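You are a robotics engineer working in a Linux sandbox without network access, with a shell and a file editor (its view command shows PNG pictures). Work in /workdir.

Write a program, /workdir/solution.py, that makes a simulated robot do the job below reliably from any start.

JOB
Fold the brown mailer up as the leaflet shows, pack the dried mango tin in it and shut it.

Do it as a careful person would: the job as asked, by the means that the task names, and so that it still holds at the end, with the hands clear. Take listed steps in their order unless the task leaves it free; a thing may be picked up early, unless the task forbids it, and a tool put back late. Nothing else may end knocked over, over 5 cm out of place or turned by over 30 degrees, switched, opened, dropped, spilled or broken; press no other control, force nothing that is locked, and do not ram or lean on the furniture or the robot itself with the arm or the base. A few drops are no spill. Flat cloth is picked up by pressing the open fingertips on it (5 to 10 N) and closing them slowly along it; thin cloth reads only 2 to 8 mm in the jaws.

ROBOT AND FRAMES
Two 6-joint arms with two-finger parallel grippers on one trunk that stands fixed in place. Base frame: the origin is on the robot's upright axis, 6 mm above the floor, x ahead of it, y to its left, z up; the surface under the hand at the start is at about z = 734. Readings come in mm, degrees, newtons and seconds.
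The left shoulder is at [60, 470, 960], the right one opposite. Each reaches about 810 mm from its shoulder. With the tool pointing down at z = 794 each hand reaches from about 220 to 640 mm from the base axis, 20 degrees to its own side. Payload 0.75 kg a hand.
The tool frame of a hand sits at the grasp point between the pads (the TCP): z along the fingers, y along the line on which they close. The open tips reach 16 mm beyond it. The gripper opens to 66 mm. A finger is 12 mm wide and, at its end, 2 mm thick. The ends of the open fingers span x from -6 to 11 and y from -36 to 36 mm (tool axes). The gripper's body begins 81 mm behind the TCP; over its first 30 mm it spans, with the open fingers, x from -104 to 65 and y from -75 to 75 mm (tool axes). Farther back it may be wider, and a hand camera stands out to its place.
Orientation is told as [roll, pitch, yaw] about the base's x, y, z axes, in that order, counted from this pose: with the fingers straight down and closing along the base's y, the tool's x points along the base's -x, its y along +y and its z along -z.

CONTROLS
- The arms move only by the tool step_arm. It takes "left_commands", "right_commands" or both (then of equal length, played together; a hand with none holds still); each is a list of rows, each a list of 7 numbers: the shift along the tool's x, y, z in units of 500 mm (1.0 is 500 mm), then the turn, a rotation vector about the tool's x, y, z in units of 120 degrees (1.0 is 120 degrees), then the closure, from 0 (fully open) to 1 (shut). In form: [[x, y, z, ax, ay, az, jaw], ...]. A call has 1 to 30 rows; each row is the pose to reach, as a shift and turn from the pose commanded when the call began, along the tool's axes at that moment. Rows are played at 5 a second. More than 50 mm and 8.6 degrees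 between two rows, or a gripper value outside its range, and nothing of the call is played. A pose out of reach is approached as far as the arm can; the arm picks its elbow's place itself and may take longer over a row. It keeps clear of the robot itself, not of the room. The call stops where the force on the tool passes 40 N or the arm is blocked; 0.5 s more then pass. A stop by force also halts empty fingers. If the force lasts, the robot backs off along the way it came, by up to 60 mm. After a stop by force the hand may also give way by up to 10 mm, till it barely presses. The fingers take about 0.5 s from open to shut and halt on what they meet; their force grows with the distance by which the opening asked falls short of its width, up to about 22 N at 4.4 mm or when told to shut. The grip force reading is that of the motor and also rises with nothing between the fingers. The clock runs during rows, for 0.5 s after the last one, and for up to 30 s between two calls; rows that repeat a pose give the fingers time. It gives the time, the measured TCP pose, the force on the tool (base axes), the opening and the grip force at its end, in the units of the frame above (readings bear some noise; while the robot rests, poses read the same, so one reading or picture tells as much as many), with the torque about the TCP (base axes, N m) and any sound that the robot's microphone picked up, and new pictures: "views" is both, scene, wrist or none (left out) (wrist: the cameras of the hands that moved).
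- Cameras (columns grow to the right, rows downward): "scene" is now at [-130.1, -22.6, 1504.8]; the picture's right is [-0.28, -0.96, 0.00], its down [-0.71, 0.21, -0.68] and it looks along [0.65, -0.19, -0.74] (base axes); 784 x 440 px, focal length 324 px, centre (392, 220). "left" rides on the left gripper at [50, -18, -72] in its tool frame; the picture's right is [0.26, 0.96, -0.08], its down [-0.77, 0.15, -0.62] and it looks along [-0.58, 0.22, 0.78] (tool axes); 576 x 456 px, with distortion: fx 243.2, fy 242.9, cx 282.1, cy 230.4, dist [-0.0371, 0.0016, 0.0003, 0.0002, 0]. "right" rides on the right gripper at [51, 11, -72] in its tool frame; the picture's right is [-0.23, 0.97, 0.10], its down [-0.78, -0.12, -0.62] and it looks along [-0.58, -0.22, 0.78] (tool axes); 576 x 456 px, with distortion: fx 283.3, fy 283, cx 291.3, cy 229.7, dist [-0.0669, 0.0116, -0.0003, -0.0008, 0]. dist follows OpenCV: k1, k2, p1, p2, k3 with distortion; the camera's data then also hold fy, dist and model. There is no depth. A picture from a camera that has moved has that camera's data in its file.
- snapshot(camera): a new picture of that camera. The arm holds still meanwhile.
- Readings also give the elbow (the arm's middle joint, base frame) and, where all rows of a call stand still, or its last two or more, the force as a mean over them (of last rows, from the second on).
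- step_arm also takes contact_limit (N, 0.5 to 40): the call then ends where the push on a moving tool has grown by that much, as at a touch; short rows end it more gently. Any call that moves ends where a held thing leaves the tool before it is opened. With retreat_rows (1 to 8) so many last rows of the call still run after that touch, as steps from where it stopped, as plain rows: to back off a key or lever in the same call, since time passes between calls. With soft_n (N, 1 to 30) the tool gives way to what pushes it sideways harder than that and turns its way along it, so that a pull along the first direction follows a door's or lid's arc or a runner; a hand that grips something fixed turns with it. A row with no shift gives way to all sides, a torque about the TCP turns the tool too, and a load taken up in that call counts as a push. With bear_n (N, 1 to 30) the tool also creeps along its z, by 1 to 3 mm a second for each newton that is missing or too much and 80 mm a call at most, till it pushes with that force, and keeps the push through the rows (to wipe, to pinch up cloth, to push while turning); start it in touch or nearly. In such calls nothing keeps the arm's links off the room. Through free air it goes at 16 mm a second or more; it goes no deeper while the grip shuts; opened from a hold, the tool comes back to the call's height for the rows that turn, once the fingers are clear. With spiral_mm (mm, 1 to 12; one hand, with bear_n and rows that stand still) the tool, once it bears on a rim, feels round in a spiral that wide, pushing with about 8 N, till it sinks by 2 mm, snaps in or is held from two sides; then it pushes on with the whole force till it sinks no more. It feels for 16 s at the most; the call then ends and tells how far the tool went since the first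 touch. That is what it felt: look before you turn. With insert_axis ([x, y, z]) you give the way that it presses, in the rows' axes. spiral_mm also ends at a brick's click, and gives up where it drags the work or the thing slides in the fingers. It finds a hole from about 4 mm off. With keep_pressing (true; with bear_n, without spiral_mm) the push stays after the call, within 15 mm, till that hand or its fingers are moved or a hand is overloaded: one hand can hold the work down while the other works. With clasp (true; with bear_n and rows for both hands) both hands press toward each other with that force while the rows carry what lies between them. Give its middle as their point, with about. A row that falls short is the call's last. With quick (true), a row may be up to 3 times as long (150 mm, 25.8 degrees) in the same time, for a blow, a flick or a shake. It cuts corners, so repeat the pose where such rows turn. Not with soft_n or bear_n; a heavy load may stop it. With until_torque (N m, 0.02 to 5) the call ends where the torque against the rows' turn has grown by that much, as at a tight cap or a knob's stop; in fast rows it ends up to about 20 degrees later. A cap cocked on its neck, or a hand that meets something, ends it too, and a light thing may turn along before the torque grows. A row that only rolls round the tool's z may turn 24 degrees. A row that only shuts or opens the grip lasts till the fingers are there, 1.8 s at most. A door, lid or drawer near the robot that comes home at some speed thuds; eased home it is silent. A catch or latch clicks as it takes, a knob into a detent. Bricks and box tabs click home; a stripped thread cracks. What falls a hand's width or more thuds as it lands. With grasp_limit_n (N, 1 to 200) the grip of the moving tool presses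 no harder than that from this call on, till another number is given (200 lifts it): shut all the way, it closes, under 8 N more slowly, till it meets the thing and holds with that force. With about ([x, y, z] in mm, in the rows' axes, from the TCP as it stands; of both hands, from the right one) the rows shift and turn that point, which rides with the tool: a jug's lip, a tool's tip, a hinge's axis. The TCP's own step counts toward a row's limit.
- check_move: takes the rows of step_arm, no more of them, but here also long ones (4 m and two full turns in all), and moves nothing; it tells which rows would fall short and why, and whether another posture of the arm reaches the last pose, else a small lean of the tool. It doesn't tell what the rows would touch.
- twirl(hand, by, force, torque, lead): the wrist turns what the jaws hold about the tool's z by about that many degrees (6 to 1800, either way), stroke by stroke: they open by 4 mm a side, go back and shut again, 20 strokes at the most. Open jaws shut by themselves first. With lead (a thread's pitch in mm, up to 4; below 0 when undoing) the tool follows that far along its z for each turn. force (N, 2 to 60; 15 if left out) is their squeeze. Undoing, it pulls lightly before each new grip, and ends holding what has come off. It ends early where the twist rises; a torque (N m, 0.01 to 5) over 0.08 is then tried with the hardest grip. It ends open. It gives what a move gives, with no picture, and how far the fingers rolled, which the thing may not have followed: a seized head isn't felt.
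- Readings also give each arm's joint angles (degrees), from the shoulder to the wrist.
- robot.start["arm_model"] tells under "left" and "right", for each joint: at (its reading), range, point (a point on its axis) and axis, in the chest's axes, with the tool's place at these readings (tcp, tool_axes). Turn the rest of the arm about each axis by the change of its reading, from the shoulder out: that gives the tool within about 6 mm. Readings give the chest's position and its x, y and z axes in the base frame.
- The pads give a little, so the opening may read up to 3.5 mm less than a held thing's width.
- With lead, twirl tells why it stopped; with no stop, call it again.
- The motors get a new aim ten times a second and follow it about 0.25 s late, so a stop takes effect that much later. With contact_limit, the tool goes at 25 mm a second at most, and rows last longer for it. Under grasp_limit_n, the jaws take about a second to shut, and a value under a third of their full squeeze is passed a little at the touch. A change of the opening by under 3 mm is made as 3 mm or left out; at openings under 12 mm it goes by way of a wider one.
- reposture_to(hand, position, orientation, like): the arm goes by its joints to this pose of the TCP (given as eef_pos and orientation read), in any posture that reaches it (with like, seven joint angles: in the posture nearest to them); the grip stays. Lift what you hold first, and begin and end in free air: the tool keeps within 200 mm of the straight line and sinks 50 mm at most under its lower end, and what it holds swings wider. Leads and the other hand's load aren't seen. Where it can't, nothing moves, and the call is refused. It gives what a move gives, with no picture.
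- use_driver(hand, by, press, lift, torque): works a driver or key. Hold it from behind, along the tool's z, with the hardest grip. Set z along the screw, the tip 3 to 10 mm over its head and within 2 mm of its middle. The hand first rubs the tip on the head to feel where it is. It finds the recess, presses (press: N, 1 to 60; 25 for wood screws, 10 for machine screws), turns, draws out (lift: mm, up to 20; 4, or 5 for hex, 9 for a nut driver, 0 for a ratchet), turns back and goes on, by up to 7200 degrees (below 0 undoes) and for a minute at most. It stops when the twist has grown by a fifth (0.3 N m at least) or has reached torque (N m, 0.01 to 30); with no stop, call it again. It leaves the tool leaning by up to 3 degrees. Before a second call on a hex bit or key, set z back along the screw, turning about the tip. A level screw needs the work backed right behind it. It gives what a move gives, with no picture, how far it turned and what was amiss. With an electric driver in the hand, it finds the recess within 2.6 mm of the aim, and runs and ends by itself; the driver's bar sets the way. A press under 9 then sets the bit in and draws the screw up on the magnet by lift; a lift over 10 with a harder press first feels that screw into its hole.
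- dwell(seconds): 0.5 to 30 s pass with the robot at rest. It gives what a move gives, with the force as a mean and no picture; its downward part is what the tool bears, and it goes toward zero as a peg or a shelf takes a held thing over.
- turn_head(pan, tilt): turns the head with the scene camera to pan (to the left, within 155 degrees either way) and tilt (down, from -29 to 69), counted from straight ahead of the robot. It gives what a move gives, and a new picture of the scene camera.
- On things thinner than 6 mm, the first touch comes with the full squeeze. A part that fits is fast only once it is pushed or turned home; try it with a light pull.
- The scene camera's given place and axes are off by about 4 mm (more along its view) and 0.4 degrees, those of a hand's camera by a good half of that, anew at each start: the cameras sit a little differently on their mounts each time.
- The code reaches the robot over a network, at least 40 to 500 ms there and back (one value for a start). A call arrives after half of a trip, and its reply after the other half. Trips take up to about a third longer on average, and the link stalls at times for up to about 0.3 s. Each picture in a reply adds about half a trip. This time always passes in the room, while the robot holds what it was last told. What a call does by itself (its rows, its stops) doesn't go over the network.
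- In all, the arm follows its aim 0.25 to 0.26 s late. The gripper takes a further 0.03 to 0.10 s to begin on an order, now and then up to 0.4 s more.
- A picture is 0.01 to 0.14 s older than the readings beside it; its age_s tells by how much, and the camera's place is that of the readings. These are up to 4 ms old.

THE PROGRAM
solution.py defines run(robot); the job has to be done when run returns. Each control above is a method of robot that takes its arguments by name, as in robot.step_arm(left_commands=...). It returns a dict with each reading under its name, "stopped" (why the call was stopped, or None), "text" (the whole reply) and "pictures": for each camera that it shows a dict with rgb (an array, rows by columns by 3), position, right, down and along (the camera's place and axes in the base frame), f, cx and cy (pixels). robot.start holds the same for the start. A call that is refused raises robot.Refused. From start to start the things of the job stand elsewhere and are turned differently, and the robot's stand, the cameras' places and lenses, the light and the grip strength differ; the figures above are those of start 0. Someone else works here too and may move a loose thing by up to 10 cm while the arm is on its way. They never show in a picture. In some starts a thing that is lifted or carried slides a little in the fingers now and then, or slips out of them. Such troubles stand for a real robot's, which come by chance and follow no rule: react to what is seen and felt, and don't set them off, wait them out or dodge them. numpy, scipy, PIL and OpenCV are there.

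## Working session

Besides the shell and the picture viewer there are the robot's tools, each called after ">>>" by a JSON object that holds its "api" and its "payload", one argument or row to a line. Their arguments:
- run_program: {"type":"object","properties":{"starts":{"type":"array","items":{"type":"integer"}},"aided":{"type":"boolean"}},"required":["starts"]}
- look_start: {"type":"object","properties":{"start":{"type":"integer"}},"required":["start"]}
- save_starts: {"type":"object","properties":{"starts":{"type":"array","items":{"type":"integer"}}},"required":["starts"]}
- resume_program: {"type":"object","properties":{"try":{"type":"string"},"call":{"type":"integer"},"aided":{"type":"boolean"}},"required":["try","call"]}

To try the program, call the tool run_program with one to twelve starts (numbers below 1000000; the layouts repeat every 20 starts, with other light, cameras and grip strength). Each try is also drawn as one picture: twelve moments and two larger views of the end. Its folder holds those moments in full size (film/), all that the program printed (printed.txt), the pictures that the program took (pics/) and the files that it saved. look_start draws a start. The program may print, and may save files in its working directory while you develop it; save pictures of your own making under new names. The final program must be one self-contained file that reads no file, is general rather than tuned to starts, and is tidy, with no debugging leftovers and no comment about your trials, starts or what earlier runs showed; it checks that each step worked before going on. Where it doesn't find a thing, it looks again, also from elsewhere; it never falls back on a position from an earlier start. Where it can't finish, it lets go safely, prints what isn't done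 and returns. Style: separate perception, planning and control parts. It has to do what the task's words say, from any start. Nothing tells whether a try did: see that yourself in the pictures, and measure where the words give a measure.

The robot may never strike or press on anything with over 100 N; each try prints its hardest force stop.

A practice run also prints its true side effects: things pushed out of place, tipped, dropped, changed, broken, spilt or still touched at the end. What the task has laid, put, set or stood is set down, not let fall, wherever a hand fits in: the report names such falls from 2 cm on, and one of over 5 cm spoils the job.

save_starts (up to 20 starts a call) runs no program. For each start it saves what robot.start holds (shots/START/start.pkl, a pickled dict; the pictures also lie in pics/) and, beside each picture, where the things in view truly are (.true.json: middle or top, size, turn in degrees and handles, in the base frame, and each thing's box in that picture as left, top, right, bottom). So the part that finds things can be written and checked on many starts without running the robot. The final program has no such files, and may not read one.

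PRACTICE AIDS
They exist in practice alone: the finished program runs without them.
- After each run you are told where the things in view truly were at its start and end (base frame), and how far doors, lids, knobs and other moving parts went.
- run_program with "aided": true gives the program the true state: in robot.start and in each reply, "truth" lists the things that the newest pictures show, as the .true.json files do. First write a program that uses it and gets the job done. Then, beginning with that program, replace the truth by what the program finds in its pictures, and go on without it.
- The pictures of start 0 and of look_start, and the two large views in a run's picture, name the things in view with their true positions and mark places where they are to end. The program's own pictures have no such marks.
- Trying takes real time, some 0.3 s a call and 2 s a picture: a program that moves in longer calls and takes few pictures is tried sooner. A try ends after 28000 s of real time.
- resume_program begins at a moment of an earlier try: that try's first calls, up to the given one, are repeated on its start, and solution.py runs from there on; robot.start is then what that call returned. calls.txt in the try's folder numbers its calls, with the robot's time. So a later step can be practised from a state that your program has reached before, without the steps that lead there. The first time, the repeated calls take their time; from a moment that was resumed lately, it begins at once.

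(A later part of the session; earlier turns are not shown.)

View /tmp/m.png

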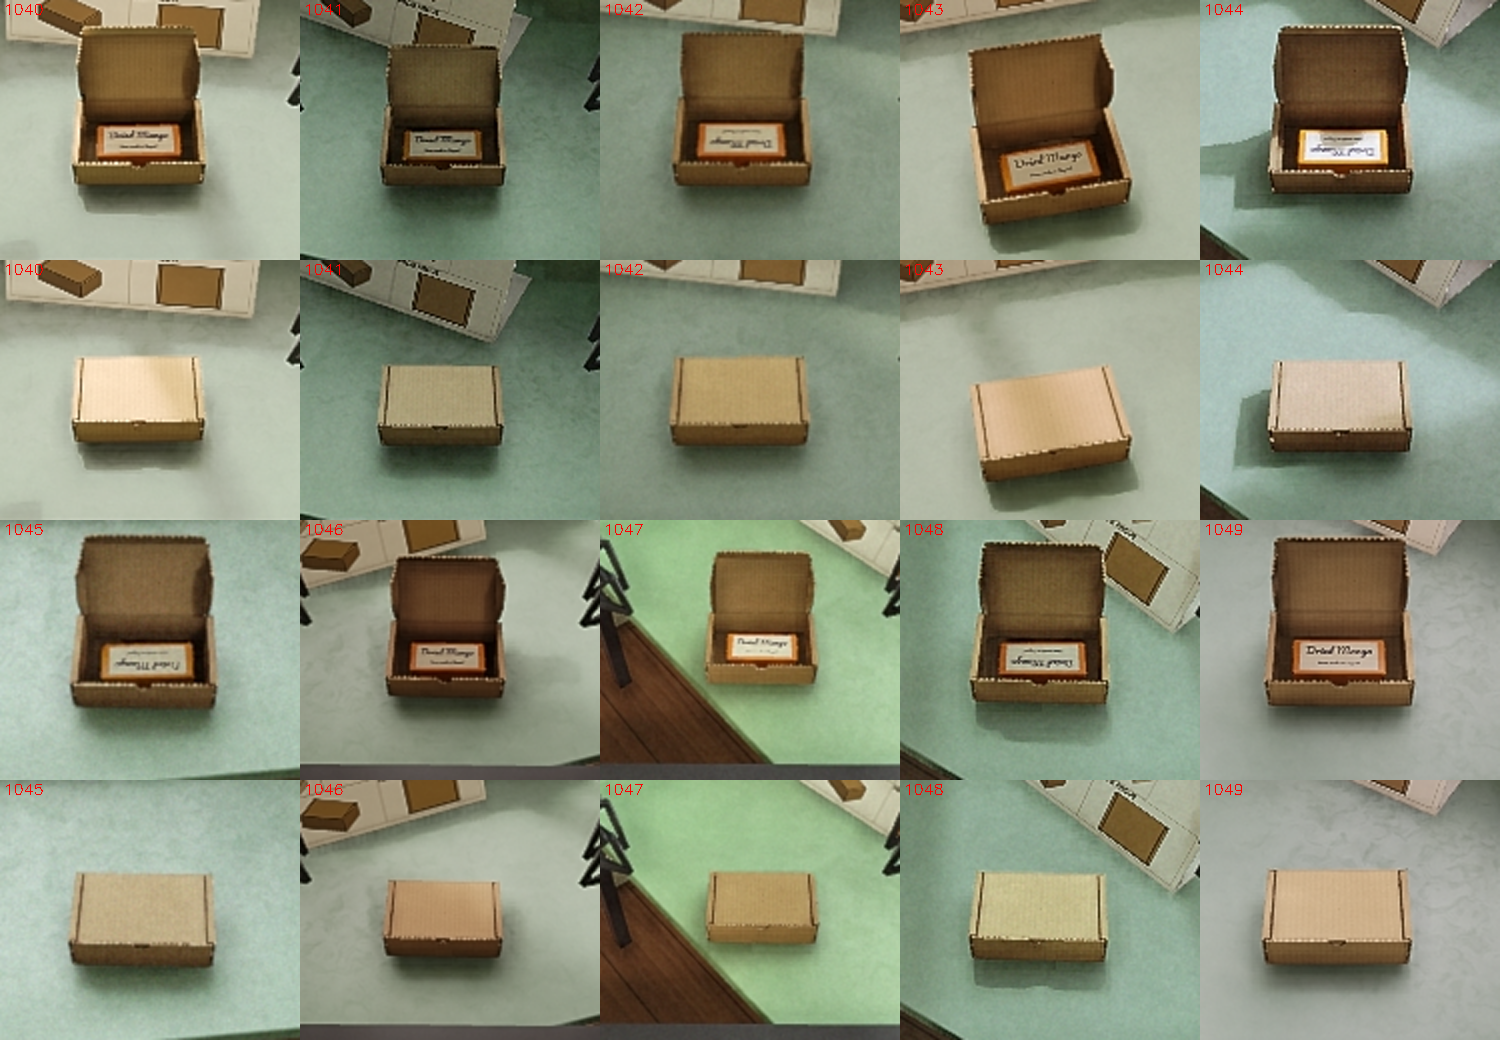

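View /workdir/runs/141_start1043/film.png

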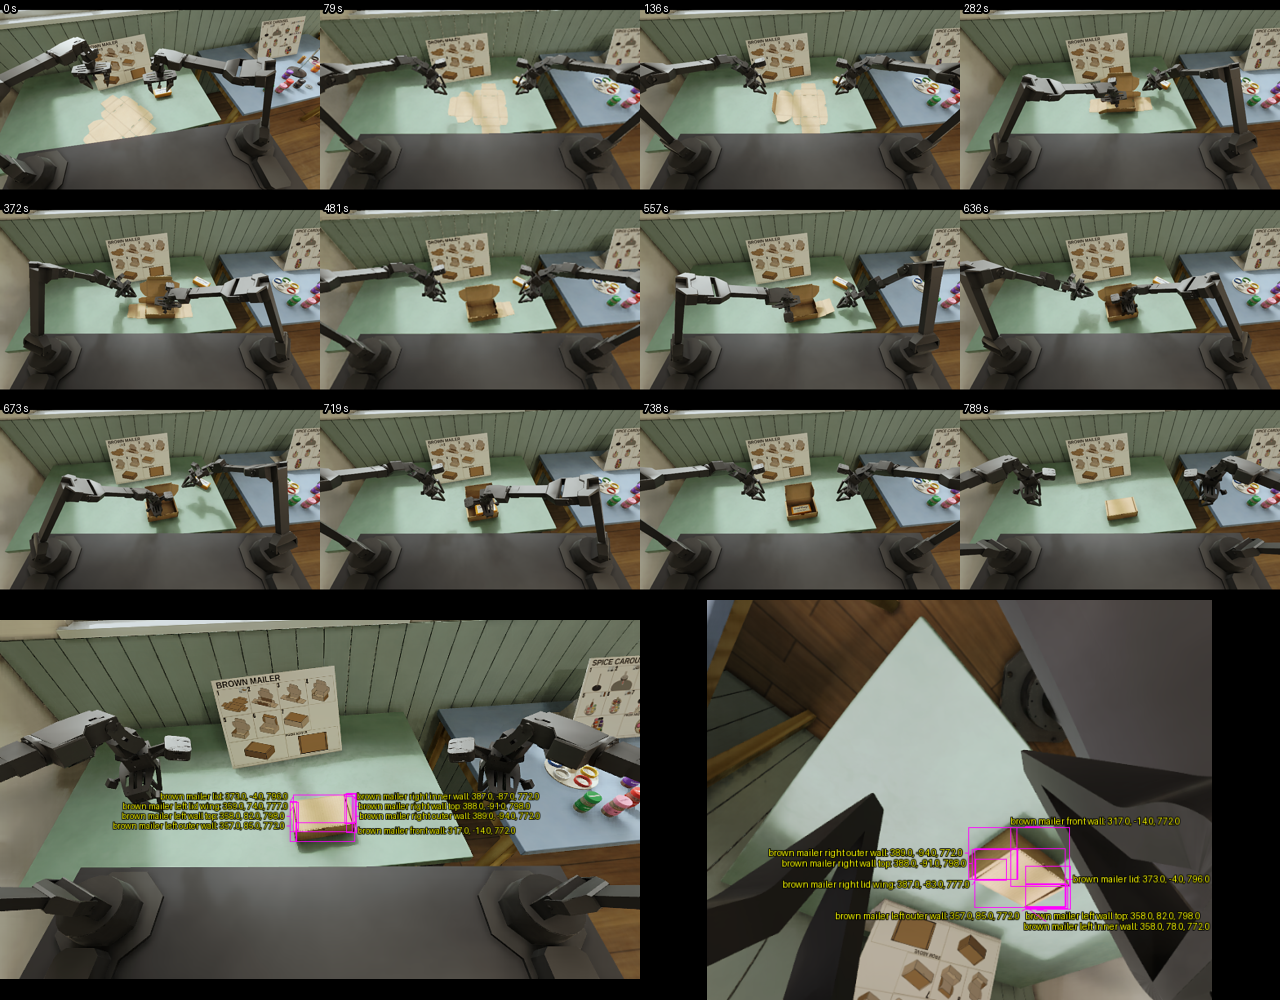

